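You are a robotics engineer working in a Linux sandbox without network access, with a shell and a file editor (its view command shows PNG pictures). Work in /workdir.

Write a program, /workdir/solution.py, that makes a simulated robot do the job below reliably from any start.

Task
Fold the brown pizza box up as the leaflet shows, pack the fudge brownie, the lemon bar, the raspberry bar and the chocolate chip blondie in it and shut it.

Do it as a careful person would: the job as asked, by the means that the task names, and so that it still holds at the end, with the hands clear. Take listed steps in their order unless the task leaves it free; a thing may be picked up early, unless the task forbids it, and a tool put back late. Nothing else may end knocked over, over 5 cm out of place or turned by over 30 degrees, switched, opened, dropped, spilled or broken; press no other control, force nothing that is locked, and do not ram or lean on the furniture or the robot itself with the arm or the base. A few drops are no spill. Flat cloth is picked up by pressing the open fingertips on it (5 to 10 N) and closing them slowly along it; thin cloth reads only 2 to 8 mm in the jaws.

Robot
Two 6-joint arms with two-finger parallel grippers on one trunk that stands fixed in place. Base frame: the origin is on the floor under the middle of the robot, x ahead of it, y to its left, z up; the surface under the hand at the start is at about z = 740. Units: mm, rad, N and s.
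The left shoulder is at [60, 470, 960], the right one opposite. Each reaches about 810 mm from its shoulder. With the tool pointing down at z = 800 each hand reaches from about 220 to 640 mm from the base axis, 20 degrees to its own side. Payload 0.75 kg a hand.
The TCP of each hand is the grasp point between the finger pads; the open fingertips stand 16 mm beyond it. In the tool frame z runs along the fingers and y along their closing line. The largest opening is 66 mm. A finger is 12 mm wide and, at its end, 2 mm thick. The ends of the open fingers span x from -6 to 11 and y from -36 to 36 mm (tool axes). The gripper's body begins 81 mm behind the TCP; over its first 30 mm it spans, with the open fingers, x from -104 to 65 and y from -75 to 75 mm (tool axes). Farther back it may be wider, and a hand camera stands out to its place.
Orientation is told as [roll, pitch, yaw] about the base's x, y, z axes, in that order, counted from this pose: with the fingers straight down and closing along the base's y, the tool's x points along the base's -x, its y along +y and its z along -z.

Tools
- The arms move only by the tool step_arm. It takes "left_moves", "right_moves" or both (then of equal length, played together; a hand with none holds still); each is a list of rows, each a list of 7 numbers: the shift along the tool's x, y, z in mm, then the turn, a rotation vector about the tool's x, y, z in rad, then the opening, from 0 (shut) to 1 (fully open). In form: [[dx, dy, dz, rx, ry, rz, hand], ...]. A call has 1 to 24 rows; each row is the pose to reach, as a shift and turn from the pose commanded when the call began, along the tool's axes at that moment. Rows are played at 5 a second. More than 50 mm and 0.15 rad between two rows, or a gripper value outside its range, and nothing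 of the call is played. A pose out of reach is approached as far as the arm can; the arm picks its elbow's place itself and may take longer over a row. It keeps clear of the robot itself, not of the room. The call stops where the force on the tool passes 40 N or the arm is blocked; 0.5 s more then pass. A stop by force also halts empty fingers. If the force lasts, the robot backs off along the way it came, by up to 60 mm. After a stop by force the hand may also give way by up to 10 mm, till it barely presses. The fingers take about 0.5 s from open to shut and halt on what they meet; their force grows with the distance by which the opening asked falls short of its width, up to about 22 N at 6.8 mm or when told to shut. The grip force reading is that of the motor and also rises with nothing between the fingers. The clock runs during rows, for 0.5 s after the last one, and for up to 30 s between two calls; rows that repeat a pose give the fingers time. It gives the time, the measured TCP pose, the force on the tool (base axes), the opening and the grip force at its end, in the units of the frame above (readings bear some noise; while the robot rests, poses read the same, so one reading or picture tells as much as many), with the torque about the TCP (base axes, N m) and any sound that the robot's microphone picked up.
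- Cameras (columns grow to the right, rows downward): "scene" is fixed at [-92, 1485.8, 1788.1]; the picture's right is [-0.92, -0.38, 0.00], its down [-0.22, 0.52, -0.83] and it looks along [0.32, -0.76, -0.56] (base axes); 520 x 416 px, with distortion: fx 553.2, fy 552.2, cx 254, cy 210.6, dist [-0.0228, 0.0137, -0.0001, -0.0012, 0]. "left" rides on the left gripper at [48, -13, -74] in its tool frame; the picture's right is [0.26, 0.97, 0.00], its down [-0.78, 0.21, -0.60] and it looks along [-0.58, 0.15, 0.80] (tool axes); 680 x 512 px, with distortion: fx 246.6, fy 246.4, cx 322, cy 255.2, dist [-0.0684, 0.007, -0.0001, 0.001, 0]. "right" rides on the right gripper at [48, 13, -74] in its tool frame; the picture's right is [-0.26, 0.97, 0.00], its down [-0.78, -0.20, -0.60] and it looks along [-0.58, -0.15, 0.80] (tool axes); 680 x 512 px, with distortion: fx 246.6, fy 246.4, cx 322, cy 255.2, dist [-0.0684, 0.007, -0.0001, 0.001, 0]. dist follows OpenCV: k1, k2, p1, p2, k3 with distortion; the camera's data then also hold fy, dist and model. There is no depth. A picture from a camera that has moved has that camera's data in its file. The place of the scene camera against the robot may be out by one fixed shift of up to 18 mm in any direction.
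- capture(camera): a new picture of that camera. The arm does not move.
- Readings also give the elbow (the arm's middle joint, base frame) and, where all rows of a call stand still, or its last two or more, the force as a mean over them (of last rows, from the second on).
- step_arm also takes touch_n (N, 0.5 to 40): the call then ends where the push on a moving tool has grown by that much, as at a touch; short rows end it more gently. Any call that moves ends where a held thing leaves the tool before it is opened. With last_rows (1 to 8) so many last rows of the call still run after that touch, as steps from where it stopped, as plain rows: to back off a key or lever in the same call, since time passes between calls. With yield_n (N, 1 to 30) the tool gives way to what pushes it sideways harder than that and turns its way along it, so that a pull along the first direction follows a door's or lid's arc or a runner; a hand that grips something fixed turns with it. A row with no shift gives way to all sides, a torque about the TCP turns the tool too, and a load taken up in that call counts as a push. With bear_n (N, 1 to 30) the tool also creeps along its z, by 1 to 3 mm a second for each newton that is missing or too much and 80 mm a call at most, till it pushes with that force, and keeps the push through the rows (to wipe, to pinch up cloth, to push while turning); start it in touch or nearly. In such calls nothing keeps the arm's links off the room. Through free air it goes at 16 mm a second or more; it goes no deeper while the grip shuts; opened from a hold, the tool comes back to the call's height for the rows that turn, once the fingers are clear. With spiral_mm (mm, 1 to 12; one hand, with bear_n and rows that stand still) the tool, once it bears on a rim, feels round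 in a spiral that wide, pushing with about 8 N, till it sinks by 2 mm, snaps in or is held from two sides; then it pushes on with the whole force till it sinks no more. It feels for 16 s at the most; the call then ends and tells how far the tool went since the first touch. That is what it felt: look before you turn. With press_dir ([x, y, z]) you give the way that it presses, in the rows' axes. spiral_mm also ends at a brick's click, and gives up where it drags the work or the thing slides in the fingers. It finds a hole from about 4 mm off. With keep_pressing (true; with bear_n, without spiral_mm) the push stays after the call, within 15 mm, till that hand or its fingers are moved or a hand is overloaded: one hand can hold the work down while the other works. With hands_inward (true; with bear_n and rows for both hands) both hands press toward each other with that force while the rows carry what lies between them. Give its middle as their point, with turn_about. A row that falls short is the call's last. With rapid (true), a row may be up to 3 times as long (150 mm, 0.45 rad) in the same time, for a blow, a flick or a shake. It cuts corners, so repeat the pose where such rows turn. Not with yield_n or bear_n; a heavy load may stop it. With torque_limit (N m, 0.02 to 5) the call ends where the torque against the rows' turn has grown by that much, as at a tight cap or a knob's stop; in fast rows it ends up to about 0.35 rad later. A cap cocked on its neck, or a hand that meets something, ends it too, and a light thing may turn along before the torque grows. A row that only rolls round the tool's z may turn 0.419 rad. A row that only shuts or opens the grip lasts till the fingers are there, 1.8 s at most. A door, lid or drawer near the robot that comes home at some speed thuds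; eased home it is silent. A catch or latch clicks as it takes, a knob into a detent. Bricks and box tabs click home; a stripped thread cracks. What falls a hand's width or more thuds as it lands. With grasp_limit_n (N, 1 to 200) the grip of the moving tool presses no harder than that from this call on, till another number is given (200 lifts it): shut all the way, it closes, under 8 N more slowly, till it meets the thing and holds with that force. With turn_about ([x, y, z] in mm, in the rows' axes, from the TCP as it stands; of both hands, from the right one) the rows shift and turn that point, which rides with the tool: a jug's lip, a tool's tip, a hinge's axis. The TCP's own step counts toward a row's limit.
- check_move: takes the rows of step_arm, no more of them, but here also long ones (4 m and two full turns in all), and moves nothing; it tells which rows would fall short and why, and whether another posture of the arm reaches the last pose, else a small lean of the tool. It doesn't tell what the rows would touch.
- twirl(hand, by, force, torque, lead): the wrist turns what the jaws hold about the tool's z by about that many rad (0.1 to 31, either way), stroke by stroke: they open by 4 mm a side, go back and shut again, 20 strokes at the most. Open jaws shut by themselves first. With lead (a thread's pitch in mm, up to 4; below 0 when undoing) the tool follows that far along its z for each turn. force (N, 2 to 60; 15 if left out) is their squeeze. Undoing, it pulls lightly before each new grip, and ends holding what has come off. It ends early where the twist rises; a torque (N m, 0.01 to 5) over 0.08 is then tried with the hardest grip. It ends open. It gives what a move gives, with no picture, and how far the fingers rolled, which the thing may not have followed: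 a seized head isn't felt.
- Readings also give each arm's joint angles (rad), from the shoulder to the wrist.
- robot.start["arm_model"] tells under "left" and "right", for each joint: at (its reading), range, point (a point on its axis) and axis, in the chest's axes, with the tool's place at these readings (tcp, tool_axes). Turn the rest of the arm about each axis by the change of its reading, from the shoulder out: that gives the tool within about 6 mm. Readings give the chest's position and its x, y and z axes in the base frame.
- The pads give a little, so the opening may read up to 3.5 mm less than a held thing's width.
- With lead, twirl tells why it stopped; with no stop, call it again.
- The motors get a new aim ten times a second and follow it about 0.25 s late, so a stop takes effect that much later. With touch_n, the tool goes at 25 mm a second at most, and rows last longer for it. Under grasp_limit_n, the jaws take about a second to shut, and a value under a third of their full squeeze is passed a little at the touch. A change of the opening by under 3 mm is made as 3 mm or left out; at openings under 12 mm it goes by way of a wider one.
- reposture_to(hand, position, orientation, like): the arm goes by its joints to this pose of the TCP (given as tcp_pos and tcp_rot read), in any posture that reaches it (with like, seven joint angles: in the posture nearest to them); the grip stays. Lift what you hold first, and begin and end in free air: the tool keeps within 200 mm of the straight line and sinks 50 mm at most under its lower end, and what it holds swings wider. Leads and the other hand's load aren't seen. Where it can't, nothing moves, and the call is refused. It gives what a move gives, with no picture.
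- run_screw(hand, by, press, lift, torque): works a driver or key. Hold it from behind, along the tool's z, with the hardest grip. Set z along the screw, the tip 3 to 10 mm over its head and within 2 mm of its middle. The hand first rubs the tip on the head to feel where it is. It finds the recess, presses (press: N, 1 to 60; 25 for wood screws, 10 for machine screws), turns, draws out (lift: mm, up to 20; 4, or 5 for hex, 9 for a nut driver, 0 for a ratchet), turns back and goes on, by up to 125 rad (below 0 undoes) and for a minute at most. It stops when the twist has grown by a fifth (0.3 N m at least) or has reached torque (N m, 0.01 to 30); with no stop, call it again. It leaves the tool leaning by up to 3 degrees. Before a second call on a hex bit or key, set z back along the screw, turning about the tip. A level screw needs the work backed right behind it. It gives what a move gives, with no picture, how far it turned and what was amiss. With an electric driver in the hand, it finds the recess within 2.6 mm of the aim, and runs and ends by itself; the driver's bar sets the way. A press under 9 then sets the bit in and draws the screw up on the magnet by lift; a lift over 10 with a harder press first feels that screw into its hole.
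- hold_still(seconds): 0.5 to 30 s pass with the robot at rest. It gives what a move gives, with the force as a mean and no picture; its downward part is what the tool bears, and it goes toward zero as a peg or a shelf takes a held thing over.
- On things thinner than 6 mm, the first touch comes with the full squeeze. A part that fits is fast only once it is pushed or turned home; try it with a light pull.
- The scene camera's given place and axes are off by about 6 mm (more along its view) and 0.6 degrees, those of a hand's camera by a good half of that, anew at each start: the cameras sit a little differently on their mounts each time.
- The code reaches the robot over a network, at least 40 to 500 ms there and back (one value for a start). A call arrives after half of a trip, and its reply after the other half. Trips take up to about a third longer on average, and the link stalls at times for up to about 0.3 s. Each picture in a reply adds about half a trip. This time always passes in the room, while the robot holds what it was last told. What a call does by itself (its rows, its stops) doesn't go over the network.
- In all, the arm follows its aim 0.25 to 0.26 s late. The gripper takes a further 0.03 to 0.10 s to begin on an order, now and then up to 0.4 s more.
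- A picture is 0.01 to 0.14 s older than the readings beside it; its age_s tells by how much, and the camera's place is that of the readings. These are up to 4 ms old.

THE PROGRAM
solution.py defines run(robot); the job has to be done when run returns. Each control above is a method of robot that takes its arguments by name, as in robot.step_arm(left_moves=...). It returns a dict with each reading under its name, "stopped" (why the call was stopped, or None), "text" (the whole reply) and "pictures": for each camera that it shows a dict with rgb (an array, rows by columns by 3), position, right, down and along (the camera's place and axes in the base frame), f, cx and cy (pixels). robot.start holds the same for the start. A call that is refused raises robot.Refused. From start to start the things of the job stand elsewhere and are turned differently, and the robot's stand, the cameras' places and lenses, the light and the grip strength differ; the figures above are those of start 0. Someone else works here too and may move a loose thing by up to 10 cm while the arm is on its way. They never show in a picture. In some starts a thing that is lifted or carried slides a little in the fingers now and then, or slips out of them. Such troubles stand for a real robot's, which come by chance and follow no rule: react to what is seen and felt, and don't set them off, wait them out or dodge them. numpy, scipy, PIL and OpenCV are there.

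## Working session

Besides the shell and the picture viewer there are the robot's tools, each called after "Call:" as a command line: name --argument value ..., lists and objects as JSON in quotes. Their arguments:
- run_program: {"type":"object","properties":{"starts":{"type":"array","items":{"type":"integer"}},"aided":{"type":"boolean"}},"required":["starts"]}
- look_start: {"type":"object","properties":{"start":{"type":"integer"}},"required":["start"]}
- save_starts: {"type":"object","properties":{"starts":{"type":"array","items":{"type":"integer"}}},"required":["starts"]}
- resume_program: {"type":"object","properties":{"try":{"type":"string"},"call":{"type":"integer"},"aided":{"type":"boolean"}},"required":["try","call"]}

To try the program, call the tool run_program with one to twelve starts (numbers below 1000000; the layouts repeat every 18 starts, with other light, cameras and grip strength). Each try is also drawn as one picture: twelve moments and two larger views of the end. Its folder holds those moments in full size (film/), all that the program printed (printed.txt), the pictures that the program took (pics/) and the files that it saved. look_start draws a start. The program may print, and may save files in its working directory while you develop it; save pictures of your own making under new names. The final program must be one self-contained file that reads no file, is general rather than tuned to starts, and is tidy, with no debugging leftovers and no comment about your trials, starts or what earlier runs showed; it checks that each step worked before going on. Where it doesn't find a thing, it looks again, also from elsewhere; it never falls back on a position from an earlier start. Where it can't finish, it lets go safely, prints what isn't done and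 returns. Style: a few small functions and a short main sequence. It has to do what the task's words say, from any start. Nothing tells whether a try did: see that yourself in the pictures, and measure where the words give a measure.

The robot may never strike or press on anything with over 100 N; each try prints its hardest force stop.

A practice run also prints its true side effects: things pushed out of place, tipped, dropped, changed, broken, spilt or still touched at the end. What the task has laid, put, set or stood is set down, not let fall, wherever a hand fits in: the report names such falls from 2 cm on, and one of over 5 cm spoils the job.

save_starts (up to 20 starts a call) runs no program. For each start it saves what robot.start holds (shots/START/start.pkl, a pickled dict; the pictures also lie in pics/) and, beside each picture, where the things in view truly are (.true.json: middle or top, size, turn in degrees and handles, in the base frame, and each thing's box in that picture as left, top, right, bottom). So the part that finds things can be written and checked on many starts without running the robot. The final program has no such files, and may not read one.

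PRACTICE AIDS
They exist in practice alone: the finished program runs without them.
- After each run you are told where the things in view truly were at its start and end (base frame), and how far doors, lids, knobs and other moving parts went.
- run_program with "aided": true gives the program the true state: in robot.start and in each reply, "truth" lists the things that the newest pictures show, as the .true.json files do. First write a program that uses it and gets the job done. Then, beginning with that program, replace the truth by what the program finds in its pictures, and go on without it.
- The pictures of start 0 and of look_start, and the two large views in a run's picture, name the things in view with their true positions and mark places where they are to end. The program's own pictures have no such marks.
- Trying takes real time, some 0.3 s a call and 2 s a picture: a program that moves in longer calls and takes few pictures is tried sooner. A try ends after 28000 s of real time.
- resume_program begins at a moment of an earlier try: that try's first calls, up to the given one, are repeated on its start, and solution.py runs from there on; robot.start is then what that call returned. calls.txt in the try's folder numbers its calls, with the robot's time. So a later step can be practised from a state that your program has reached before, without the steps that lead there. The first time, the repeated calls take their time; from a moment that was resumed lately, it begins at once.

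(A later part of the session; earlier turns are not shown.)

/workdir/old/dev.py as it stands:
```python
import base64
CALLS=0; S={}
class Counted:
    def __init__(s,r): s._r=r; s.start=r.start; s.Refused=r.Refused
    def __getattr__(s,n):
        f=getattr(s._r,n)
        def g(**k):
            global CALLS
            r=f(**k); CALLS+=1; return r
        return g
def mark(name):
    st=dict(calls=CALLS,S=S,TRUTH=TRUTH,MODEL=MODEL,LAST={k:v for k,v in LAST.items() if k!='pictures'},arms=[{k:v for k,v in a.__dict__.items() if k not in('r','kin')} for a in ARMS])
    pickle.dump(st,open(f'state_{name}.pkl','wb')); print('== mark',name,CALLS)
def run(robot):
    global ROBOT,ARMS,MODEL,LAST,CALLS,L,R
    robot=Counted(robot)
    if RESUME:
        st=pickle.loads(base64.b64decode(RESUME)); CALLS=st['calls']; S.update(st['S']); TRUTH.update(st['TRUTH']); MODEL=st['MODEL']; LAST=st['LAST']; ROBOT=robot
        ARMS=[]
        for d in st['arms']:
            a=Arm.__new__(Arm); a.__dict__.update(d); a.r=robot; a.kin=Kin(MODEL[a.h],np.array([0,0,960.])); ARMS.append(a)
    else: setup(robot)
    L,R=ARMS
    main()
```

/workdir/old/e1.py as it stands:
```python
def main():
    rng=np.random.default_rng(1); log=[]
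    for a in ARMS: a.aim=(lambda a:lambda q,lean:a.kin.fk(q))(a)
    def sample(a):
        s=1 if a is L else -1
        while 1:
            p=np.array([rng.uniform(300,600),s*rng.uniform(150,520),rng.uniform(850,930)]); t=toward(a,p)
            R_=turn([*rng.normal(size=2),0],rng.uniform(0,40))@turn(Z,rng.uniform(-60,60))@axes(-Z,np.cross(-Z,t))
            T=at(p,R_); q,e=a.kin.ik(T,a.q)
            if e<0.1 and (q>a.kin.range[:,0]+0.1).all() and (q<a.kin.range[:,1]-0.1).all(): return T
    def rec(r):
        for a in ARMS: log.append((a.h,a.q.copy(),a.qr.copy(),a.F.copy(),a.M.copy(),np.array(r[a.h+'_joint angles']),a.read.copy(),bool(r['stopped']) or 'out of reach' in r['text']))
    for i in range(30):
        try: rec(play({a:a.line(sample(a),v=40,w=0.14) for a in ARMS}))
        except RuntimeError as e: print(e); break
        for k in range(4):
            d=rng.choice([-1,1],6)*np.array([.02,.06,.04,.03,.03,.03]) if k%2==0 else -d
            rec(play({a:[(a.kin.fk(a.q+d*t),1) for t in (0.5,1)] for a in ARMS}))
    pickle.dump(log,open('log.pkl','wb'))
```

```bash
cd /workdir && cat src/survey.py src/hands.py src/dev.py src/e1.py
```

```text
# ---------------------------------------------------------------- calibrating the arms on the flat blank
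# Fingertip place over the blank's middle (x, y, z), then tilt, its heading and spin.
SURVEY = {'left': [(10, 210, 250, 20, -60, 20), (-30, 230, 160, 40, 100, 130), (10, -20, 180, 50, 60, -160),
                   (-100, -90, 140, 35, 0, 10), (-130, 110, 240, 45, -140, -170), (60, -20, 140, 40, -100, 150)],
          'right': [(-140, -150, 140, 45, 90, -40), (-90, -260, 150, 30, 20, 110), (-50, -260, 200, 60, 80, 40),
                    (-130, -220, 160, 40, 140, -160), (-50, -320, 240, 55, 80, -180)]}
ASIDE = {'left': at([350, 520, 1040], DOWN), 'right': at([350, -330, 1040], DOWN)}


def sight_flat(view, base, span, swing):
    """Where the flat blank lies for a camera whose place is in doubt, and how surely; None if it is not found."""
    flat = np.zeros(len(BLANK.names))
    base = slide_to_fit([view], base, flat, span, swing)
    base, _, sureness, share = fit_edges([view], base, flat, flat, flat + 0.01, [30, 30, 30, 5, 5, 5], (14, 9, 6, 3, 2, 2))
    return (base, sureness[:6, :6]) if share > 0.7 else None


def calibrate(arms, sights, base):
    """Fit both arms' errors and the blank's place to the sights; tells how far each sight is from agreeing."""
    def chains(x):
        return {arm: Chain(*arm.model, error * ARM_ERROR) for arm, error in zip(arms, x[3:].reshape(2, -1))}

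    def misfit(x):
        true, lying = chains(x), base @ pose([*x[:2], 0], turn(Z, x[2]))
        return np.array([weight @ offset(inv(arm.camera(true[arm], q) @ seen) @ lying) for arm, q, seen, weight in sights])

    x = least_squares(lambda x: np.r_[np.arcsinh(misfit(x).ravel() / 2) * 2, x[3:]], np.zeros(69), method='lm').x
    for arm, chain in chains(x).items():
        arm.true = chain
    return base @ pose([*x[:2], 0], turn(Z, x[2])), norm(misfit(x), axis=1)


def survey(arms, box):
    """Look at the blank from many sides, to learn where it and the hands truly are. Gives the pictures."""
    scene = View(arms[0].robot.capture(camera='scene')['pictures']['scene'], 'scene')
    box.base = slide_to_fit([scene], box.base, box.angles, 240, 48)
    middle = np.r_[np.clip(box.base[:2, 3], (370, 150), (450, 290)), TABLE]
    views, sights = [], []
    arms[1].travel(ASIDE['right'])
    for arm in arms:
        for x, y, z, *lean in SURVEY[arm.hand]:
            arm.travel(at(middle + (x, y, z), leaning(*lean)))
            arm.go(arm.T)
            view = arm.view()
            views.append((arm, view))
            found = sight_flat(view, box.base, 30, 6) or sight_flat(view, box.base, 130, 30)
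            if found:
                doubt = inv(found[1]) + np.diag([0.15] * 3 + [0.02] * 3) ** 2
                sights.append((arm, view.q, inv(view.T) @ found[0], np.linalg.cholesky(inv(doubt)).T))
        arm.travel(ASIDE[arm.hand])
    box.base, misfit = calibrate(arms, sights, box.base)
    print('misfit', misfit)  #D
    for arm, view in views:
        view.T = arm.camera(arm.true, view.q)
    return [view for _, view in views]


# ---------------------------------------------------------------- what the hands do to card
class Jaws:
    """Poses for jaws that close across a line on the box: x outward from the line, z up from the table."""

    def __init__(self, arm, box, point, out):
        self.frame = box.base @ pose(point, np.c_[out, np.cross(Z, out), Z])
        self.out, self.along = self.frame[:3, 0], self.frame[:3, 1]
        self.flip = -1 if cos(heading(self.along) - arm.away(self.frame[:3, 3])) > 0 else 1

    def tip(self, gap):
        """The outer fingertip in the tool's frame; the inner one for a gap below 0."""
        return np.array([0, self.flip * gap / 2, TIP])

    def outer(self, x, z, tilt=0, gap=0):
        """The outer fingertip at (x, z), the hand leaning inward by tilt."""
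        return self.frame @ at([x, 0, z], turn(-Y, tilt) @ axes(-Z, self.flip * X), self.tip(gap))

    def inner(self, x, z, tilt, gap):
        return self.outer(x, z, tilt, -gap)

    def inner_x(self, T, gap):
        return xf(inv(self.frame) @ T, self.tip(-gap))[0]


def steps(start, end, count):
    return np.linspace(start, end, count + 1)[1:]


def watch(right, box):
    """Put the right hand where it sees the box from the front, out of the left hand's way."""
    middle = np.r_[np.clip(box.base[:2, 3], (380, 130), (460, 280)), TABLE]
    right.travel(at(middle + (-60, -340, 230), leaning(42, 80, 15)))
    right.go(right.T, 66, grasp_limit_n=200)


def look(arm, box, point, out, height=115):
    """Find the box from above a point of it, and again from higher up if need be. Gives the jaws' poses there."""
    for lift in (0, 90, 170):
        arm.go(Jaws(arm, box, point, out).outer(10, height + lift), 66, step=40, grasp_limit_n=200)
        views = [a.view() for a in (arm, arm.other) if a.gap > 60]
        before = box.base[:3, 3]
        if box.locate(views, 24, 8) or box.locate(views, 130, 40):
            compare(box, views)  #D
            if norm(box.base[:3, 3] - before) < 50:
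                return Jaws(arm, box, point, out)
        else: compare(box, views, 'LOST')  #D
    raise Trouble('the box is not where it can be seen')


def land(arm, jaws, x, gap, weight, nudge=0):
    """Set the outer fingertip on the table at x and lean till the inner one bears too. Gives that tilt and height."""
    tilt = -4.2
    arm.go(jaws.outer(x + nudge, 90, tilt, gap), gap)
    arm.travel(arm.T)
    arm.go(jaws.outer(x + nudge, 8, tilt, gap), step=14)
    if nudge:
        arm.follow(arm.line(jaws.outer(x + nudge, 2, tilt, gap), step=3))
        arm.go(jaws.outer(x, 1.5, tilt, gap), step=3)
    arm.go(jaws.outer(x, -1, tilt, gap), step=4)
    arm.press([(jaws.outer(x, -0.5, tilt, gap), gap)] * 2, -0.6 * weight * Z, jaws.tip(40))
    for _ in range(14):
        tilt += 0.4
        arm.press([(jaws.outer(x, -0.5, tilt, gap), gap)] * 2, -weight * Z)
        if arm.force[2] > 0.8 * weight and arm.moment @ jaws.along > 0.0066 * arm.force[2]:
            break
    return tilt, -0.5 - gap * sin(tilt)


def drag(arm, box, spot):
    """Slide the blank to a spot with both fingertips pressed on its floor."""
    jaws = look(arm, box, [0, 0, CARD], -Y)
    land(arm, jaws, 33, 66, 14)
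    way = (spot - box.base)[:3, 3]
    path = arm.line(spot @ inv(box.base) @ arm.T, step=8)
    for first in range(0, len(path), 6):
        arm.press(path[first:first + 6], -14 * Z + 5.6 * way / max(norm(way), 10))
    box.base = spot
    let_up(arm)


def let_up(arm):
    arm.load(-3 * Z)
    arm.go(arm.T, rest=1)
    arm.rise()


def pry(arm, jaws, tilt, z, end, least):
    """Pinch a flat panel between its edge and the pinned inner fingertip and tip it up.

    The blank is pushed along as the hand leans, which keeps the edge on the outer finger.
    Gives the inner fingertip's place, the tilt, and whether the panel has folded between the jaws.
    """
    arm.press([(arm.T, max(least, arm.gap - 18))] * 7, -26 * Z, grasp_limit_n=6)
    x, width = jaws.inner_x(arm.T, arm.gap), arm.gap
    for to, push in ((tilt, 6), (12, 9), (24, 8), (36, 3), (end, 2)):
        keys = steps((x, tilt), (x - push, to), 3 if to == tilt else 7)
        path = [(jaws.inner(u, z, a, arm.gap), max(least, arm.gap - 14)) for u, a in keys]
        arm.press(path, -26 * Z - 7.8 * jaws.out, jaws.tip(-60))
        x, tilt = keys[-1]
        trace(arm, f'a{tilt:.0f}')  #D
        if arm.gap < width - 11:
            return x, tilt, True
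    return x, tilt, False


def stroke(arm, box, jaws, spot, width, angle, peak, wait, apex=None):
    """Bend a panel once toward `peak` degrees, the inner fingertip pinning the card inside its crease."""
    reach = apex or width * cos(angle) + CARD / 2 * sin(angle)
    pin = min(63 - reach, 8 if apex else width - 3 if angle > 12 else 12)
    gap, rest = min(66, reach + pin + 4), 180 - peak
    end = 35 if pin > 45 else 40 if pin > 30 else 38 if apex and angle > 15 else 46
    if peak > 90 + end:
        least = (pin * sin(rest) + CARD / 2 * (1 - cos(rest))) / sin(end + rest)
    else:
        least = (pin - width * cos(rest)) * cos(end) + width * sin(rest) * sin(end) + 1
    tilt, z = land(arm, jaws, reach - 4 if apex else gap - pin, gap, 26 if angle < 40 else 18, 12 if apex else 0)
    x = first = jaws.inner_x(arm.T, gap)
    folded = angle > 40
    if not folded:
        x, tilt, folded = pry(arm, jaws, tilt, z, end, least)

    def lean(to, count, weight, **options):
        path = [(jaws.inner(x, z, a, g), g) for a, g in steps((tilt, arm.gap), to, count)]
        arm.press(path, -weight * Z, jaws.tip(-60), **options)
        trace(arm, f'f{to[0]:.0f}')  #D
        return to[0]

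    if folded:
        half = max(tilt, 0.8 * end), 0.75 * arm.gap + 0.25 * least
        for key in (half, *steps(half, (end, least), 2)):
            tilt = lean(key, 6, 20, grasp_limit_n=14)
        arm.robot.hold_still(seconds=wait)
    arm.force_trim = 0
    lean((25 if folded else 36, 66), 9 if folded else 3, 10)
    slid = min(x - first + gap - reach - pin, 0) * jaws.out
    back = np.r_[(spot - box.base)[:2, 3], 0] - slid
    back *= min(1, 50 / norm(back))
    if norm(back) > 8:
        arm.press(arm.line(pose(back) @ arm.T, step=7), -12 * Z + 5 * unit(back), jaws.tip(-60))
        slid = slid + back
    box.base = pose(slid) @ box.base
    if apex and angle > 15:
        arm.load(-3 * Z)
        arm.go(arm.T, rest=1)
        arm.load()
        arm.go(arm.T @ pose(-100 * Z), step=10)
    else:
        let_up(arm)


def crease(arm, box, name, point, out, width, spot, goal, peak):
    """Work a crease till its panel stays up at the goal by itself."""
    for _ in range(9):
        jaws = look(arm, box, point, out)
        angle = box[name] + (box['top'] if name == 'inner' else 0)
        if angle > goal:
            return
        stroke(arm, box, jaws, spot, width, angle, peak, 25 if angle > 40 or name == 'inner' else 0.5)
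        box.expect(name, 55, 30)
        if name in ('left', 'right') and angle > 12:
            box.expect(name + ' front ear', -12)
            box.expect(name + ' back ear', -12)
    raise Trouble(f'the {name} crease does not stay folded')


def fold_ear(arm, box, sx, sy):
    """Pin the floor with one fingertip in a corner and sweep the ear round with the other."""
    name = ('left' if sx < 0 else 'right') + (' front ear' if sy < 0 else ' back ear')
    for _ in range(4):
        look(arm, box, [sx * 60, sy * 80, 0], sy * Y, 130)
        if box[name] > 62:
            return
        pin = np.array([sx * 76.4, sy * 62.3, CARD])
        flip = Jaws(arm, box, pin, sy * Y).flip

        def held(swing, gap, z=-0.5):
            out = np.array([-sx * cos(swing), -sy * sin(swing), 0])
            return box.base @ at(pin + z * Z, turn(np.cross(out, Z), 5) @ axes(-Z, flip * out), (0, -flip * gap / 2, TIP))

        def sweep(keys):
            for start, end in zip(keys, keys[1:]):
                arm.press([(held(*key), key[1]) for key in steps(start, end, 5)], -13 * Z, (0, -20 * flip, TIP))

        arm.travel(held(-132, 66, 90))
        arm.go(held(-132, 66, 8), step=14)
        arm.go(held(-132, 66, -1), step=4)
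        for _ in range(2):
            arm.press([(held(-132, 66), 66)] * 2, -13 * Z, (0, -20 * flip, TIP))
        sweep([(-132, 66), (-110, 60), (-85, 45), (-65, 28), (-48, 14), (-43, 4)])
        trace(arm, 'in')  #D
        arm.robot.hold_still(seconds=30)
        sweep([(-43, arm.gap + 3), (-60, 26), (-85, 46), (-120, 60)])
        arm.rise(80)
        box.expect(name, 60, 30)
        box.expect(name.split()[0], 76)
    raise Trouble(f'the {name} does not stay folded')


def take_wall(arm, box, side, spot=None):
    """Grip a side wall lightly, which sets it upright, and slide the box by it to a spot."""
    sx = -1 if side == 'left' else 1
    jaws = look(arm, box, [sx * 91.4, 0, 0], sx * X)
    arm.go(jaws.outer(4, 75), 50)
    arm.travel(arm.T)
    arm.go(jaws.outer(4, 24), step=12)
    arm.go(jaws.outer(-2, 24, 5), 0, rest=6, grasp_limit_n=8)
    if spot is not None:
        goal = spot @ inv(box.base) @ arm.T
        arm.follow([(between(arm.T, goal, t), 0) for t in steps(0, 1, 2 * len(arm.line(goal)))])
        box.base = spot
    trace(arm, 'wall')  #D
    arm.go(arm.T, 30, rest=1)
    arm.rise(70)
    box.expect(side, 88, 5)


import pickle, base64, time
np.set_printoptions(precision=1, suppress=True, linewidth=220)
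TRUTH = {}; CALLS = 0; S = {}; CLOCK = [0]; TR = []
TN = {'front wall': 'front', 'wall top': 'top', 'inner wall': 'inner', 'back wall': 'back', 'lid': 'lid', 'lid flap': 'flap', 'left side': 'left', 'right side': 'right'}
class Counted:
    def __init__(s, r): s._r = r; s.start = r.start; s.Refused = r.Refused
    def __getattr__(s, n):
        f = getattr(s._r, n)
        def g(**k):
            global CALLS
            r = f(**k); CALLS += 1; CLOCK[0] = r.get('time_s', CLOCK[0])
            for t in r.get('truth', []):
                m = t['name'].replace('brown pizza box', '').strip() or 'box'; TRUTH[TN.get(m, m.replace('lid wing', 'wing'))] = t
            return r
        return g
def short(n): return ''.join(w[0] for w in n.split()) if ' ' in n else n[:2]
def extras(r):
    e = [l for l in r['text'].split('\n') if not l.startswith(('left_', 'right_', 'time_s', 'chest', 'left joints', 'right joints', 'stops so far', 'hardest press')) and l]
    if e: flush(); print('   !', CALLS, str(e)[:260])
def tangles(): return {n: t['now'] for n, t in TRUTH.items() if 'now' in t}
def flush():
    if TR: print('    ', ' '.join(TR)); TR.clear()
def trace(arm, tag):
    a = tangles(); old = S.get('ta', {}); S['ta'] = a
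    TR.append(f"{tag}[g{arm.gap:.0f} F{arm.force[2]:.0f} " + ','.join(f'{short(n)}{v:.0f}' for n, v in a.items() if abs(v - old.get(n, 0)) > 1.5) + ']')
def compare(box, views, tag=''):
    flush(); b = TRUTH.get('box'); a = tangles(); S['ta'] = a
    S['looks'] = S.get('looks', 0) + 1
    pickle.dump(dict(calls=CALLS, T=[(v.camera, v.T) for v in views], before=getattr(box, 'before', None), after=(box.base, box.angles, box.spread), truth=(b, a), gauge=S.get('gauge')), open(f'look_{CALLS:04d}.pkl', 'wb'))
    err = ''
    if b:
        G = S.get('gauge', np.eye(4)) @ box.base; err = f"err {G[:2, 3] - b['centre'][:2]} {heading(G[:3, 0]) - b['yaw']:.1f}" + (f" TILT{b['tilt']}" if b['tilt'] else '')
    print(f'{CALLS} {CLOCK[0]:.0f}s {tag}', box.base[:2, 3].round().astype(int), f'{box.yaw:.0f} sh{box.share:.2f}', err,
          ' '.join(f"{short(n)}{v:.0f}" + (f'({a[n]:.0f})' if n in a and abs(a[n] - v) > 2.5 else '') for n, v in zip(BLANK.names, box.angles) if abs(v) > 2 or abs(a.get(n, 0)) > 2))
def gauge(box):
    b = TRUTH.get('box')
    if b: S['gauge'] = on_table(*b['centre'][:2], b['yaw']) @ inv(box.base); print('gauge', offset(inv(box.base) @ S['gauge'] @ box.base))
def mark(name):
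    flush()
    st = dict(calls=CALLS, S=S, TRUTH=TRUTH, box=dict(box.__dict__), arms=[{k: (v.__dict__ if isinstance(v, Chain) else v) for k, v in a.__dict__.items() if k not in ('robot', 'other')} for a in (L, R)])
    pickle.dump(st, open(f'state_{name}.pkl', 'wb')); print('== mark', name, CALLS, f'{CLOCK[0]:.0f}s')
def run(robot):
    global CALLS, L, R, box
    robot = Counted(robot); box = Box()
    if RESUME:
        st = pickle.loads(base64.b64decode(RESUME)); CALLS = st['calls']; S.update(st['S']); TRUTH.update(st['TRUTH']); box.__dict__.update(st['box']); A = []
        for d in st['arms']:
            a = Arm.__new__(Arm); a.__dict__.update(d); a.robot = robot; A.append(a)
            for k in ('told', 'true'): c = Chain.__new__(Chain); c.__dict__.update(d[k]); setattr(a, k, c)
        L, R = A
    else: L, R = Arm(robot, 'left'), Arm(robot, 'right')
    L.other, R.other = R, L
    try: main()
    except Trouble as t: flush(); print('TROUBLE', t)
    flush()
def main():
    views=survey((L,R),box); gauge(box); pickle.dump([(v.camera,v.T) for v in views]+[box.base],open('survey.pkl','wb'))
    watch(R,box); mark('s')
    spot=on_table(415,195,0); drag(L,box,spot)
    crease(L,box,'right',[91.4,0,0],X,53,spot,86,162); mark('r')
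```

```bash
cd /workdir && cat old/ops.py old/ops2.py
```

```text
def st(tag='',a=None):
    a=a or L; truth(quiet=True); b=TRUTH['box']
    print(f'{tag:7s} e',a.err().round().astype(int),'F',a.F.round().astype(int),'gap',a.gap,'box',np.array(b['centre']).astype(int),int(b['yaw']),b['tilt'],' '.join(f"{''.join(w[0] for w in n.split())}={t['now']:.0f}" for n,t in TRUTH.items() if 'now' in t and abs(t['now'])>0.7))
def toward(A,p):
    d=A.kin.point[1]-p; d[2]=0; return d/norm(d)
PITCH=[0]
def frame(A,B,hinge,out,f=None):
    """x out of the box, z up, origin on the table under the hinge; f = side of the outer finger"""
    out=np.array(out,float); H=B@pose(hinge,np.c_[out,np.cross(Z,out),Z])
    f=f or (1 if (H[:3,:3]@axes(-Z,X)[:,0])@toward(A,H[:3,3])>0 else -1)
    def O(x,z,a,gap=66,finger=1): return H@at([x,0,z],turn(-Y,a)@axes(-Z,f*X)@turn(Y,-PITCH[0]),(0,f*finger*gap/2,TIP))
    return O,f
def now(n): return TRUTH[n]['now'] if n in TRUTH else 0
def look(A=None): see((A or L).h,True)
def place(B,x,y,yaw): return pose([x,y,B[2,3]],turn(Z,yaw))
def sin(d): return np.sin(np.radians(d))
def cos(d): return np.cos(np.radians(d))
def tan(d): return np.tan(np.radians(d))
def rise(A,h=70,g=None):
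    A.load=None; A.go(pose([0,0,h])@A.T,g,v=12); A.air(pose([0,0,5])@A.T)
def push(A,path,F,point,gain=(0,0,0.7),**k):
    A.load=(F+A.extra,point); r=A.follow(path,**k)
    if not r['stopped']: A.extra=A.extra+np.clip(np.array(gain)*(F+A.F),-5,5)
def land(A,O,f,ax,x,g,N,nudge=0):
    a=-4.5
    A.air(O(x+nudge,90,a,g),g=g/66); A.sync(); A.air(O(x+nudge,20,a,g),v=20); A.air(O(x+nudge,6,a,g),v=5)
    if nudge: A.air(O(x+nudge,2,a,g),v=5); A.air(O(x,1.5,a,g),v=3)
    A.go(O(x,-1,a,g),v=4); A.extra=np.zeros(3); z=-0.5
    push(A,[(O(x,z,a,g),g/66)]*2,-0.6*N*Z,(0,f*20,TIP))
    for i in range(14):
        a+=0.4
        push(A,[(O(x,z,a,g),g/66)]*2,-N*Z,(0,0,TIP)); share=-(A.M@ax)/(0.033*A.F[2])
        if share>0.2 and A.F[2]>0.8*N: break
    return a,z+g*sin(-a)
def pinch(A,B,name,hinge,out,W,N=27,G=6,f=None,th=0,steps=((0,6),(12,9),(24,9),(36,3),(48,2)),nudge=0,bmax=12):
    O,f=frame(A,B,hinge,out,f); o=B[:3,:3]@out; ax=np.cross(o,Z); w=W*cos(th); b=min(66-w-3,bmax); g=min(66,w+b+4)
    a,z=land(A,O,f,ax,w-4 if nudge else g-b,g,N,nudge)
    push(A,[(A.T,0.15)]*7,-N*Z,(0,0,TIP),grasp_limit_n=G)
    x=xf(inv(B@pose(hinge,np.c_[out,np.cross(Z,out),Z]))@A.T,(0,-f*A.gap/2,TIP))[0]; log=[]
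    for a2,dx in steps:
        a2=a2 or a; t=np.linspace(0,1,8 if a2!=a else 4)[1:]; d=A.gap
        push(A,[(O(x-dx*u,z,a+(a2-a)*u,d,-1),0.15) for u in t],-N*Z-0.3*N*o,(0,-30*f,TIP)); a=a2; x-=dx
        truth(quiet=True); log.append(f'a{a:.0f}:{now(name):.0f},g{A.gap:.0f},F{A.F@o:.0f}/{A.F[2]:.0f}')
        if A.gap<w-14: break
    A.load=(-5*Z,(0,0,TIP)); A.go(A.T,hold=1)
    rise(A,70,min(1,(A.gap+12)/66)); truth(quiet=True); print('  pinch',*log,'rest',now(name))
def clamp(A,B,hinge,out,W,th,f=None,beta=None):
    O,f=frame(A,B,hinge,out,f)
    if beta is None: beta=np.clip(42-th,0,25)
    m=90-beta-th; E=np.array([W*cos(th),1.35+W*sin(th)]); u=np.array([sin(beta),cos(beta)]); n=np.array([cos(beta),-sin(beta)])
    s=min((E[1]-2.5)/cos(beta),26*cos(m)+4); gap=min(66,s*tan(m)+2.7/cos(m)+14); P=E-s*u+7*n
    A.air(O(*(P+70*u),-beta,gap),g=gap/66,grasp_limit_n=200); A.air(O(*(P+(s+8)*u),-beta,gap),v=20); A.air(O(*(P+3*u),-beta,gap),v=8); A.go(O(*P,-beta,gap))
    A.go(A.T,g=0)
    r=W-s-2; A.go(O(r*u[0],1.35+r*u[1],-beta,0),v=4,hold=2); st(f'clamp{s:.0f}',A)
    return r,90-beta
def slide(A,B,B2):
    D=B2@inv(B); T=A.T; A.go(D@T,v=15,w=0.05); st('slide',A); return B2
def swing(A,B,hinge,out,r,a,b,f=None):
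    O,f=frame(A,B,hinge,out,f)
    A.follow([(O(r*cos(u),1.35+r*sin(u),u-90,0),0) for u in np.linspace(a,b,int(abs(b-a)/5)+2)[1:]]); st(f'sw{b}',A)
def dwell(n):
    for i in range(n): ROBOT.hold_still(seconds=30)
def let_go(A,g=0.35):
    A.go(A.T,g=g,hold=1); A.air(A.T@pose([0,0,-60])); st('free',A)
def fold(name,hinge,out,W=53,to=None,to2=None,top=137,wait=2):
    for i in range(8):
        O,f=frame(L,boxpose(),hinge,out); L.air(O(10,90,0,0),g=1)
        look(); th=now(name); B=boxpose()
        if th>18: break
        pinch(L,B,name,hinge,out,W,th=th)
    r,u=clamp(L,B,hinge,out,W,th)
    swing(L,B,hinge,out,r,u,90)
    if to: B=slide(L,B,place(B,*to))
    swing(L,B,hinge,out,r,90,top); dwell(wait); swing(L,B,hinge,out,r,top,90)
    if to2: B=slide(L,B,place(B,*to2))
    let_go(L); look()
def ear(A,name,sx,sy,N=13,p=(15,31),wait=1,tilt=5):
    c=xf(boxpose(),[sx*60,sy*80,0]); A.air(at(c+[0,0,130],A.T[:3,:3] if A.T[2,2]<-0.9 else axes(-Z,Y)),g=1); look(); B=boxpose()
    u=-sx*X; v=-sy*Y; P=np.array([sx*91.4,sy*93.3,2.7])+p[0]*u+p[1]*v
    d=lambda g: u*cos(g)+v*sin(g)
    f=1 if (B[:3,:3]@axes(-Z,d(-90))[:,0])@toward(A,xf(B,P))>0 else -1
    def O(g,gap,z=0): return B@at(P+z*Z,turn(np.cross(d(g),Z),tilt)@axes(-Z,f*d(g)),(0,-f*gap/2,TIP))
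    A.air(O(-132,66,100),g=1,grasp_limit_n=200); A.sync(); A.air(O(-132,66,62)); A.air(O(-132,66,8),v=12); st('over')
    A.go(O(-132,66,-1),v=4); A.extra=np.zeros(3); pt=(0,-20*f,TIP)
    for i in range(2): push(A,[(O(-132,66,-0.5),1)]*2,-N*Z,pt)
    keys=[(-132,66),(-110,60),(-85,45),(-65,28),(-48,14),(-43,4)]
    def seg(k0,k1): push(A,[(O(a,b,-0.5),b/66) for a,b in np.linspace(k0,k1,6)[1:]],-N*Z,pt)
    for k0,k1 in zip(keys,keys[1:]): seg(k0,k1)
    st('in'); dwell(wait)
    keys=[(-43,A.gap+3),(-60,26),(-85,46),(-120,60)]
    for k0,k1 in zip(keys,keys[1:]): seg(k0,k1)
    st('open'); rise(A,80); st('free')
def chain(psi,up,r):
    """point r along the inner wall, in the frame of the front crease (x outward, z up), and that wall's angle"""
    e=lambda d: np.array([cos(d),sin(d)])
    return np.array([0,1.35])+53.2*e(psi)+6.6*e(psi+up/4)+r*e(psi+up)
def front(A):
    out=-Y; hinge=[0,-153,0]; name='inner wall'; up=lambda: now('inner wall')+now('wall top')
    for i in range(8):
        O,f=frame(A,boxpose(),hinge,out); A.air(O(10,110,0,0),g=1); look(); B=boxpose(); print('  upper',now('wall top'),now('inner wall'),now('front wall'))
        if up()>22: break
        pinch(A,B,name,[0,-156.3,0],out,52.3,th=up(),steps=((0,6),(12,9),(24,7),(33,3),(40,2)))
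    PITCH[0]=15; r,u=clamp(A,B,[0,-156.3,0],out,52.3,up(),beta=12); mark('fc')
    swing(A,B,[0,-156.3,0],out,r,u,90); B=slide(A,B,place(B,400,205,-3))
    O,f=frame(A,B,[0,-96.5,0],out)
    A.follow([(O(*chain(0,b,r),b-90,0),0) for b in np.linspace(90,150,13)[1:]]); st('150'); dwell(1)
    p=chain(0,150,r+3)+[0.7,1.2]
    A.go(O(*p,60,18),g=18/66,hold=1); st('loose'); PITCH[0]=0
    A.go(O(*p,30,24),g=24/66); A.go(O(*p,5,30),g=30/66); st('upright')
    q=chain(0,180,r+3); A.extra=np.zeros(3)
    A.go(O(q[0],9,5,30),v=3); st('down')
    for i in range(2): push(A,[(O(q[0],8,5,30),30/66)]*3,-18*Z,(0,f*15,TIP))
    st('flat'); dwell(1); A.load=None
    A.go(O(*p,5,30),v=4); A.go(O(75,45,0,66),g=1,v=6); rise(A,60); look(); st('rest')
def front2(A):
    out=-Y
    for i in range(4):
        O,f=frame(A,boxpose(),[0,-96.5,0],out); A.air(O(30,130,0,0),g=1); look(); B=boxpose(); st('look'); psi=now('front wall')
        if psi>42: break
        w=53.2*cos(psi)+max(0,6.6*cos(psi+now('wall top')))+1.35
        pinch(A,B,'front wall',[0,-96.5,0],out,w,nudge=12 if w>54 else 0,bmax=22,steps=((0,4),(12,6),(24,4),(36,2),(48,2)))
def roll(A,gap=62):
    B=boxpose(); O,f=frame(A,B,[0,-96.5,0],-Y); psi,up=now('front wall'),now('inner wall')+now('wall top')
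    p=chain(psi,up,44)+[0,2]
    A.air(O(*(p+[0,50]),0,gap,-1),g=gap/66,grasp_limit_n=200); A.sync(); A.air(O(*(p+[0,12]),0,gap,-1),v=10); k0=(psi,up)
    for k1 in [(psi,up+1),(64,up+10),(74,up+22),(86,135)]:
        A.follow([(O(*(chain(a,b,44)+[0,2]),0,gap,-1),gap/66) for a,b in np.linspace(k0,k1,6)[1:]]); st(f'{k1}'); k0=k1
    x,z=chain(*k0,44)+[0,2]
    for g,zz in ((45,25),(30,18),(18,12),(0,10)):
        A.go(O(6,zz,0,max(g,9),1),g=g/66,v=3,hold=1); st(f'g{g}'); print([l for l in LAST['text'].split('\n') if 'sound' in l or 'click' in l])
    A.go(A.T,g=0,hold=5); st('hold'); look()
    A.go(A.T,g=0.5,hold=2); st('open'); rise(A,90); look(); st('free')
def drag(A,B2,point=(0,10),N=14):
    c=xf(boxpose(),[*point,0]); O,f=frame(A,boxpose(),[point[0],point[1],0],-Y); A.air(O(33,130,0),g=1); look(); B=boxpose()
    O,f=frame(A,B,[point[0],point[1],2.7],-Y); ax=np.cross(B[:3,:3]@-Y,Z)
    a,z=land(A,O,f,ax,33,66,N); D=B2@inv(B); d=(B2-B)[:3,3]; T=O(33,-0.5,a)
    p=A.line(D@T,v=10,w=0.04,A=T)
    for i in range(0,len(p),5): push(A,p[i:i+5],-N*Z+0.4*N*d/norm(d),(0,0,TIP)); st('drag')
    A.load=(-4*Z,(0,0,TIP)); A.go(A.T,hold=1); rise(A,80)
def raise_front(A,N=25,G=6):
    out=-Y; hinge=[0,-96.5,0]
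    O,f=frame(A,boxpose(),hinge,out); A.air(O(30,130,0,0),g=1); look(); B=boxpose(); st('look'); psi=now('front wall')
    w=53.2*cos(psi)+max(0,6.6*cos(psi+now('wall top')))+1.35
    O,f=frame(A,B,hinge,out); o=B[:3,:3]@out; ax=np.cross(o,Z)
    a,z=land(A,O,f,ax,w-4,66,N,12)
    x=w-4-66; k0=(a,66,0)
    for k1 in [(a,60,4),(14,54,9),(26,46,12),(38,39,13)]:
        push(A,[(O(x-dx,z,a,g,-1),g/66) for a,g,dx in np.linspace(k0,k1,7)[1:]],-N*Z-0.3*N*o,(0,-30*f,TIP),grasp_limit_n=G); k0=k1; st(f'{k1[0]:.0f}')
    look(); dwell(1); st('dwell')
    push(A,[(O(x-dx,z,a,g,-1),g/66) for a,g,dx in np.linspace(k0,(30,66,13),5)[1:]],-0.5*N*Z,(0,-30*f,TIP)); st('open')
    A.load=None; A.go(A.T@pose([0,0,-30]),v=6); st('back'); A.air(A.T@pose([0,0,-70]),v=10); st('free')
HOME=np.array([405.,200.])
def stroke(A,name,hinge,out,W,th,peak,w=None,wait=0,N=26,G=6,a_end=None,axial=False,last=None):
    B=boxpose(); O,f=frame(A,B,hinge,out); o=B[:3,:3]@out; ax=np.cross(o,Z); H=B@pose(hinge,np.c_[out,np.cross(Z,out),Z])
    nudge=12 if w else 0; w=w or W*cos(th)+1.35*sin(th); b=min(66-w-3,W-3 if th>12 else 12,8 if nudge else 99); g=min(66,w+b+4); phi=180-peak
    a_end=a_end or (35 if b>45 else 40 if b>30 else 46)
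    g_end=(b*sin(phi)+1.35*(1-cos(phi)))/sin(a_end+phi) if peak>90+a_end else (b-W*cos(phi))*cos(a_end)+W*sin(phi)*sin(a_end)+1
    a,z=land(A,O,f,ax,w-4 if nudge else g-b,g,N if th<40 else 18,nudge); log=[]; pt=(0,-30*f,TIP); shift=0
    x=xf(inv(H)@A.T,(0,-f*g/2,TIP))[0]
    def note(): truth(quiet=True); log.append(f'a{a:.0f}:{now(name):.0f},g{A.gap:.0f},F{A.F@o:.0f}/{A.F[2]:.0f}')
    folded=th>40
    if not folded:
        push(A,[(A.T,max(g_end,w+b-14)/66)]*7,-N*Z,(0,0,TIP),grasp_limit_n=G); x=xf(inv(H)@A.T,(0,-f*A.gap/2,TIP))[0]; g0=A.gap
        for a2,dx in ((a,6),(12,9),(24,8),(36,3),(a_end,2)):
            t=np.linspace(0,1,8 if a2!=a else 4)[1:]; d=A.gap
            push(A,[(O(x-dx*u,z,a+(a2-a)*u,d,-1),max(g_end,d-14)/66) for u in t],-N*Z-0.3*N*o,pt); a=a2; x-=dx; shift+=dx; note()
            if A.gap<g0-11: folded=True; break
    if folded:
        k0=np.array([a,A.gap]); k1=np.array([a_end,g_end]); km=np.array([max(a,0.8*a_end),0.75*k0[1]+0.25*g_end])
        for k in (km,(km+k1)/2,k1):
            push(A,[(O(x,z,u,d,-1),d/66) for u,d in np.linspace(k0,k,7)[1:]],-20*Z,pt,grasp_limit_n=14); k0=k; a=k[0]; note()
        if last:
            push(A,[(O(x,z,u,d,-1),d/66) for u,d in np.linspace((a,A.gap),last,9)[1:]],-22*Z,pt); a=last[0]
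            push(A,[(O(x,z,a,A.gap,-1),max(last[1]-6,0)/66)]*3,-22*Z,pt,grasp_limit_n=10); note(); st('last')
        if wait: ROBOT.hold_still(seconds=wait)
    k0=np.array([a,A.gap]); k1=np.array([25 if folded else min(a,36),66])
    A.extra[:]=0; push(A,[(O(x,z,u,d,-1),d/66) for u,d in np.linspace(k0,k1,10 if folded else 4)[1:]],-10*Z,pt); a=k1[0]; note()
    back=np.r_[HOME-B[:2,3],0]+shift*o; back*=min(1,50/norm(back))
    if norm(back)>8: push(A,A.line(pose(back)@A.T,v=7),-12*Z+5*back/norm(back),pt)
    A.load=(-3*Z,pt); A.go(A.T,hold=1); A.load=None
    if axial: A.go(A.T@pose([0,0,-30]),v=8); A.air(A.T@pose([0,0,-70]),v=14)
    else: rise(A,75)
    print('  stroke',f'b{b:.0f}',*log); st('rest')
def over(A,hinge,out):
    O,f=frame(A,boxpose(),hinge,out); A.air(O(10,115,0,0),g=1); look()
def crease(A,name,hinge,out,W,goal,peak,wait=25,extra=lambda:0):
    for i in range(7):
        over(A,hinge,out); th=now(name)+extra()
        if th>goal: return
        stroke(A,name,hinge,out,W,th,peak,wait=wait if th>40 or peak<145 else 0)
def front3(A):
    hinge=[0,-96.5,0]
    for i in range(4):
        over(A,[0,-115,0],-Y); psi=now('front wall')
        if psi>48: return
        if i==3 or i>1 and psi<5: raise RuntimeError('front')
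        w=53.2*cos(psi)+max(0,6.6*cos(psi+now('wall top')))+1.35
        stroke(A,'front wall',hinge,-Y,60,psi,94,w=w,wait=25,a_end=46 if psi<15 else 38,axial=psi>15)
def square(A,sx,to=None):
    hinge=[sx*91.4,0,0]; out=sx*X; over(A,hinge,out); B=boxpose(); O,f=frame(A,B,hinge,out)
    A.air(O(4,70,0,0),g=50/66); A.air(O(4,24,0,0),v=12)
    A.go(O(-2,24,5,0),g=0,hold=5,grasp_limit_n=8); A.go(O(-2,23,5,0),hold=1); st('square')
    if to: slide(A,B,place(B,*to))
    A.go(A.T,g=0.4,hold=1); rise(A,70)
def roll(A,r=41,x0=48):
    hinge=[x0,-96.5,0]
    O,f=frame(A,boxpose(),hinge,-Y); A.air(O(20,160,0,0),g=1,grasp_limit_n=200); look(); st('look')
    B=boxpose(); O,f=frame(A,B,hinge,-Y); psi,up=now('front wall'),now('inner wall')+now('wall top')
    p=chain(psi,up,r+2); n=np.array([sin(psi+up),-cos(psi+up)]); a=-20
    A.air(O(*(p+12*n+[0,35]),a,62,-1),g=62/66); A.sync(); A.air(O(*(p+8*n),a,62,-1),v=10)
    k0=(*(p+8*n),a,62); pt=(0,-24*f,TIP)
    keys=[(*(p+n),a,62),(2,77,a,62),(-13,70,a,60),(-28,63,a,49),(-41,57,-15,46),(-52,48,-6,42),(-47,38,0,37),(-41,31,0,30),(-34,24,0,23),(-27,17,0,16),(-21,12,0,9)]
    for i,k1 in enumerate(keys):
        if i and k1[1]>keys[0][1]-3: continue
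        A.load=(-(0,0,1,1,2,2,2,3,3,3,3)[i]*Z,pt)
        A.follow([(O(x,z,a,g,-1),g/66) for x,z,a,g in np.linspace(k0,k1,6)[1:]]); k0=k1; st(f'{k1[1]:.0f}')
        if A.F[2]>22: raise RuntimeError('blocked')
    A.go(A.T,g=0,hold=5); st('hold')
def lean(A,p,tilt,yaw=None,local=(0,0,TIP)):
    d=-toward(A,p) if yaw is None else np.array([cos(yaw),sin(yaw),0]); z=d*sin(tilt)-Z*cos(tilt)
    return at(p,axes(z,np.cross(Z,d)),local)
def seat(yaw=62):
    look(); B=boxpose(); P=lambda y,z: lean(R,xf(B,[-68,-96.5+y,z]),60,yaw=TRUTH["box"]["yaw"]+yaw,local=(11,0,TIP))
    R.air(P(-60,170),g=0); R.sync(); R.air(P(-20,90)); R.air(P(20,72),v=12); st('near',R); see('right',True); see('scene',True)
    L.go(L.T,g=0,hold=3,grasp_limit_n=10)
    R.go(P(20,55),v=3); R.extra=np.zeros(3); st('touch',R)
    for N in (10,18,24,29,33):
        for i in range(2): push(R,[(P(20,55),0)]*3,-N*Z,(15,0,0))
        st(f'N{N}',R)
        if now('wall top')>80: break
    R.load=None; R.go(P(20,75),v=4); R.air(P(-60,170)); st('R off')
    L.load=None; L.go(L.T,g=1,hold=2); st('open'); rise(L,90); look(); st('free')
def carry(A,to):
    hinge=[-91.4,20,0]; over(A,hinge,-X); B=boxpose(); O,f=frame(A,B,hinge,-X)
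    A.air(O(0,70,0,0),g=40/66); A.air(O(0,28,0,0),v=12); A.go(A.T,g=0,hold=4,grasp_limit_n=10)
    slide(A,B,place(B,*to)); A.go(A.T,g=0.5,hold=1); rise(A,70)
def lidpt(beta,theta,rho,off=0,x=0):
    p=beta+theta; return np.array([x,96.7+53*cos(beta)+rho*cos(p)+off*sin(p),1.35+53*sin(beta)+rho*sin(p)-off*cos(p)])
def pin(point,N=15,turn_by=-24,tilt=64):
    B=boxpose(); p=xf(B,point); d=-toward(R,p); yaw=np.degrees(np.arctan2(d[1],d[0]))+turn_by; d=np.array([cos(yaw),sin(yaw),0])
    P=lambda s,z: lean(R,p+s*d+z*Z,tilt,yaw=yaw,local=(11,0,TIP))
    travel(R,P(-20,90)); R.air(P(0,45),g=0); R.air(P(16,14),v=20); R.go(P(16,-2),v=3); R.extra=np.zeros(3)
    for i in range(2): push(R,[(P(16,-4),0)]*3,-N*Z,(15,0,0))
    st('pin',R); return P
def unpin(P):
    R.load=None; R.go(P(16,14),v=5); R.air(P(-20,60)); R.air(P(-110,140))
def sweep_ear(A,sx,sy,start,peak=155,wait=25):
    B=boxpose(); c=np.array([sx*91.4,sy*93.3,0]); Rt=lean(A,xf(B,c),5)[:3,:3]
    P=lambda a,z: at(xf(B,c+42*(sy*Y*cos(a)-sx*X*sin(a))+z*Z),Rt,(2,0,TIP))
    A.air(P(start-30,100),g=0,grasp_limit_n=200); A.sync(); A.air(P(start-30,32),v=15)
    A.follow([(P(a,32),0) for a in np.arange(start-30,peak-13,6)]+[(P(peak-14,32),0)]*2); st('in'); ROBOT.hold_still(seconds=wait)
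    A.follow([(P(a,32),0) for a in np.arange(peak-14,60,-10)]); rise(A,70); st('free')
def lift_lid(A,top=72,rho=90):
    h=[-85.6,149.7+rho,0]; over(A,h,-X); B=boxpose(); O,f=frame(A,B,h,-X); th=now('lid')
    A.air(O(0,70,0,0),g=40/66); A.sync(); A.air(O(0,22,0,0),v=12); A.go(A.T,g=0,hold=5,grasp_limit_n=8); T=A.T
    def at_angle(b): return pose(xf(B,lidpt(b,0,rho,-29))-xf(B,lidpt(0,0,rho,-29)))@T
    H=lambda b: about(xf(at_angle(b),(0,0,8)),B[:3,0],b*0.5)@at_angle(b)
    for a,b in ((0,30),(30,top),(top,42)):
        A.follow([(H(u),0) for u in np.linspace(a,b,10)[1:]]); st(f'lift{b}')
        if b==top: ROBOT.hold_still(seconds=10)
    A.go(A.T,g=0.4,hold=1); A.air(A.T@pose([0,0,-70]),v=15); st('free')
def pusher(A,B,beta,theta,rho,z=0):
    p=beta+theta; q=lidpt(beta,theta,rho,2)
    if p<112: e=lidpt(beta,theta,183,1.4); q=np.array([0,max(e[1]+2+22*0.31,q[1] if p>90 else 0),e[2]-22])
    return at(xf(B,q+z*Z),B[:3,:3]@axes(-Z,Y),(0,0,TIP))
def sweep(A,B,keys,**k):
    for k0,k1 in zip(keys,keys[1:]):
        n=int(np.abs(np.subtract(k1,k0)[:2]).max()/3)+3
        A.follow([(pusher(A,B,*u),0) for u in np.linspace(k0,k1,n)[1:]],**k); st(str(k1[:2]))
def travel(A,T):
    sols=[A.kin.ik(T,q) for q in [A.q]+[[np.arctan2(*(-toward(A,T[:3,3]))[1::-1]),0.5,1,a,b,-a] for a in(-1.2,0,1.2) for b in(-0.6,0.8)]]
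    q=min((q for q,e in sols if e<0.5),key=lambda q:np.abs(q[3])+np.abs(q[5])+0.1*np.abs(q-A.q).sum())
    A.load=None; A.lean=np.sign(q-A.q); A.q=q; A.cmd=A.aim(q,A.lean); A.sync(); print('travel',q.round(2).tolist(),A.err()); A.learn()
def flappt(beta,theta,flap,r,x=0):
    p=beta+theta+flap; return lidpt(beta,theta,182.1,0,x)+[0,r*cos(p)+2.5*sin(p),r*sin(p)-2.5*cos(p)]
def poke(B,p,tilt):
    z=B[:3,:3]@[0,sin(tilt),-cos(tilt)]; return at(xf(B,p),axes(z,POKE[0]*Z),(2,0,TIP))
POKE=[1]
def tuck(r=24):
    look(); B=boxpose(); b,t,f=now('back wall'),now('lid'),now('lid flap')
    back=lambda y,z: at(xf(B,[0,y,z]),B[:3,:3]@axes([0,-sin(32),-cos(32)],Y),(0,0,TIP))
    L.air(back(130,250)); L.air(back(135,120)); L.air(back(125,34),v=20); st('behind')
    travel(R,poke(B,flappt(b,t,f,r)+[0,-10,40],50)); R.air(poke(B,flappt(b,t,f,r)+[0,0,6],50),v=10); st('near',R)
    keys=[(b,t,f,50,125),(b,t+8,f+3,50,118),(86,62,f+8,56,110),(90,66,78,62,104),(90,70,100,62,102),(90,75,100,62,102),(90,80,99,62,102)]
    for k0,k1 in zip(keys,keys[1:]):
        ks=np.linspace(k0,k1,7)[1:]
        play({R:[(poke(B,flappt(*k[:3],r),k[3]),0) for k in ks],L:[(back(k[4],34),0) for k in ks]}); st(str(k1[:3]),R)
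    see('scene',True); mark('t1')
    R.go(poke(B,[0,-108,66],62),v=5); st('let',R); R.air(poke(B,[0,-108,112],62),v=15); R.air(poke(B,[0,-72,108],62),v=15)
    for z in (80,66,57,53): R.go(poke(B,[0,-72,z],62),v=4); st(f'z{z}',R)
    ROBOT.hold_still(seconds=10); R.air(poke(B,[0,-90,120],62),v=8); st('up',R); L.air(back(130,34),v=8); rise(L,120); st('free')
    ROBOT.hold_still(seconds=30); see('scene',True); st('later')
def lidgrip(B,beta,theta,tilt,rho=50,gap=57,back=0):
    Rt=B[:3,:3]@axes([0,-sin(tilt),-cos(tilt)],Y); return at(xf(B,lidpt(beta,theta,rho,1.5+back)),Rt,(0,-gap/2-2,TIP))
def close_lid(r=23):
    see('scene',True); B=boxpose(); b,t,f=now('back wall'),now('lid'),now('lid flap'); g=57/66
    L.air(pose([0,50,0])@L.T); L.air(pose([0,50,60])@L.T,g=g)
    travel(L,pose([0,90,70])@lidgrip(B,b,t,58)); L.air(lidgrip(B,b,t,58,back=15),v=15); st('behind'); see('scene',True)
    keys=[(b,t,58),(70,t+5,52),(90,28,50),(90,50,44),(90,66,36)]
    for k0,k1 in zip(keys,keys[1:]):
        L.follow([(lidgrip(B,*k),g) for k in np.linspace(k0,k1,9)[1:]]); st(str(k1))
    see('scene',True); st('66'); mark('t0')
    R.air(poke(B,[0,-140,45],60),v=15); R.air(poke(B,flappt(90,66,f,r)+[0,-45,12],60),v=15); R.air(poke(B,flappt(90,66,f,r)+[0,-4,6],60),v=10); st('near',R)
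    keys=[(66,f,36),(66,80,36),(66,104,36),(73,102,31),(80,99,27)]
    for k0,k1 in zip(keys,keys[1:]):
        ks=np.linspace(k0,k1,6)[1:]
        play({R:[(poke(B,flappt(90,k[0],k[1],r),62),0) for k in ks],L:[(lidgrip(B,90,k[0],k[2]),g) for k in ks]}); st(str(k1),R)
    see('scene',True); mark('t1')
    R.go(poke(B,[0,-112,70],62),v=5); st('let',R); R.air(poke(B,[0,-112,112],62),v=15); R.air(poke(B,[0,-70,108],62),v=15)
    L.follow([(lidgrip(B,90,*k),g) for k in np.linspace((80,27),(90,22),6)[1:]]); st('L90')
    for z in (75,62,55): R.go(poke(B,[0,-70,z],62),v=4); st(f'z{z}',R)
    ROBOT.hold_still(seconds=20); L.air(L.T@pose([0,0,-50]),g=1,v=6); st('L off'); rise(L,100); R.air(poke(B,[0,-90,120],62),v=6); st('up',R)
    see('scene',True); ROBOT.hold_still(seconds=30); see('scene',True); st('later')
def hook(B,x,y,z,gap,tilt=60,finger=-1):
    return at(xf(B,[x,y,z]),B[:3,:3]@axes([0,sin(tilt),-cos(tilt)],Z),(2,finger*gap/2,TIP))
def fs(tag):
    truth(quiet=True); f,t,i=now('front wall'),now('wall top'),now('inner wall'); B=boxpose()
    tab=chain(f,0,0)*0+np.array([0,1.35])+sum(l*np.array([cos(d),sin(d)]) for l,d in((53.2,f),(6.6,f+t),(55,f+t+i)))
    print(f'{tag:8s}',f,t,i,'tab',tab,'box',TRUTH['box']['centre'],TRUTH['box']['yaw'],TRUTH['box']['tilt'],'Rtip',xf(inv(B)@R.read,(0,0,TIP))[1:],'RF',R.F.round(),'LF',L.F.round(),'gap',L.gap)
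def settle(A,T,g=None,tol=1.0,**k):
    for i in range(4):
        A.air(T,g,**k); e=xf(A.read,(0,0,TIP))-xf(T,(0,0,TIP)); print('   settle',e)
        if norm(e)<tol: break
def wall_up(xr=-60,xl=52):
    over(L,[xr,10,0],-Y); B=boxpose(); psi=now('front wall'); st('look')
    O,f=frame(L,B,[xr,10,2.7],-Y)
    L.air(O(0,60,0,0),g=0,grasp_limit_n=200); L.sync(); L.air(O(0,8,0,0),v=15); L.go(O(0,2,0,0),v=4); L.extra=np.zeros(3)
    for i in range(2): push(L,[(O(0,0,0,0),0)]*2,-16*Z,(0,0,TIP))
    fs('pinned'); H=lambda y,z,t=64: hook(B,xr,y,z,0,t); Yb=B[:3,1]
    R.air(R.T,g=0,grasp_limit_n=200); travel(R,H(-190,80)); settle(R,H(-150,40),v=15); fs('near')
    for y,z in ((-125,40),(-110,44),(-98,46)): R.go(H(y,z),v=3); fs(f'y{y}')
    ROBOT.hold_still(seconds=10)
    R.go(H(-101,56,67),v=3); settle(R,H(-100,68,69),v=3,tol=1.5); fs('above'); R.go(H(-90,68,69),v=3); fs('in'); R.go(H(-81,67,69),v=3); fs('in')
    if R.F@Yb<-18: return
    R.extra=np.zeros(3); mark('v')
    for N in (8,16,23,29,32):
        push(R,[(H(-81,62,69),0)]*3,-N*Z+0.3*N*Yb,(0,0,5)); fs(f'N{N}')
    if now('front wall')<85: return
    L.load=None; L.go(O(0,12,0,0),v=4); L.air(O(0,100,0,0),g=50/66); fs('unpinned'); see('scene',True); mark('u')
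    O,f=frame(L,B,[xl,-96.5,0],-Y); pt=(0,-20*f,TIP)
    L.air(O(4,100,0,50)); look(); O,f=frame(L,boxpose(),[xl,-96.5,0],-Y); L.air(O(4,80,0,50),v=10); k0=(4,80,50)
    for k1 in [(4,62,50),(3,50,48),(3,40,43),(2.5,30,37),(2,20,24),(2,15,16),(2,15,13),(2,15,10),(2,15,7)]:
        L.load=(-2*Z,pt); L.follow([(O(x,z,0,d),d/66) for x,z,d in np.linspace(k0,k1,6)[1:]],grasp_limit_n=14); k0=k1; fs(f'{k1[1]} {k1[2]}')
        if 'click' in LAST['text']: break
        push(R,[(H(-81,60,69),0)]*2,-32*Z+8*Yb,(0,0,5))
        if 'click' in LAST['text']: break
    fs('end'); R.load=None; R.go(H(-81,80,69),v=4); R.air(H(-190,130)); fs('R off')
    L.load=None; L.go(L.T,g=1,hold=2); fs('open'); rise(L,90); look(); st('free')
```

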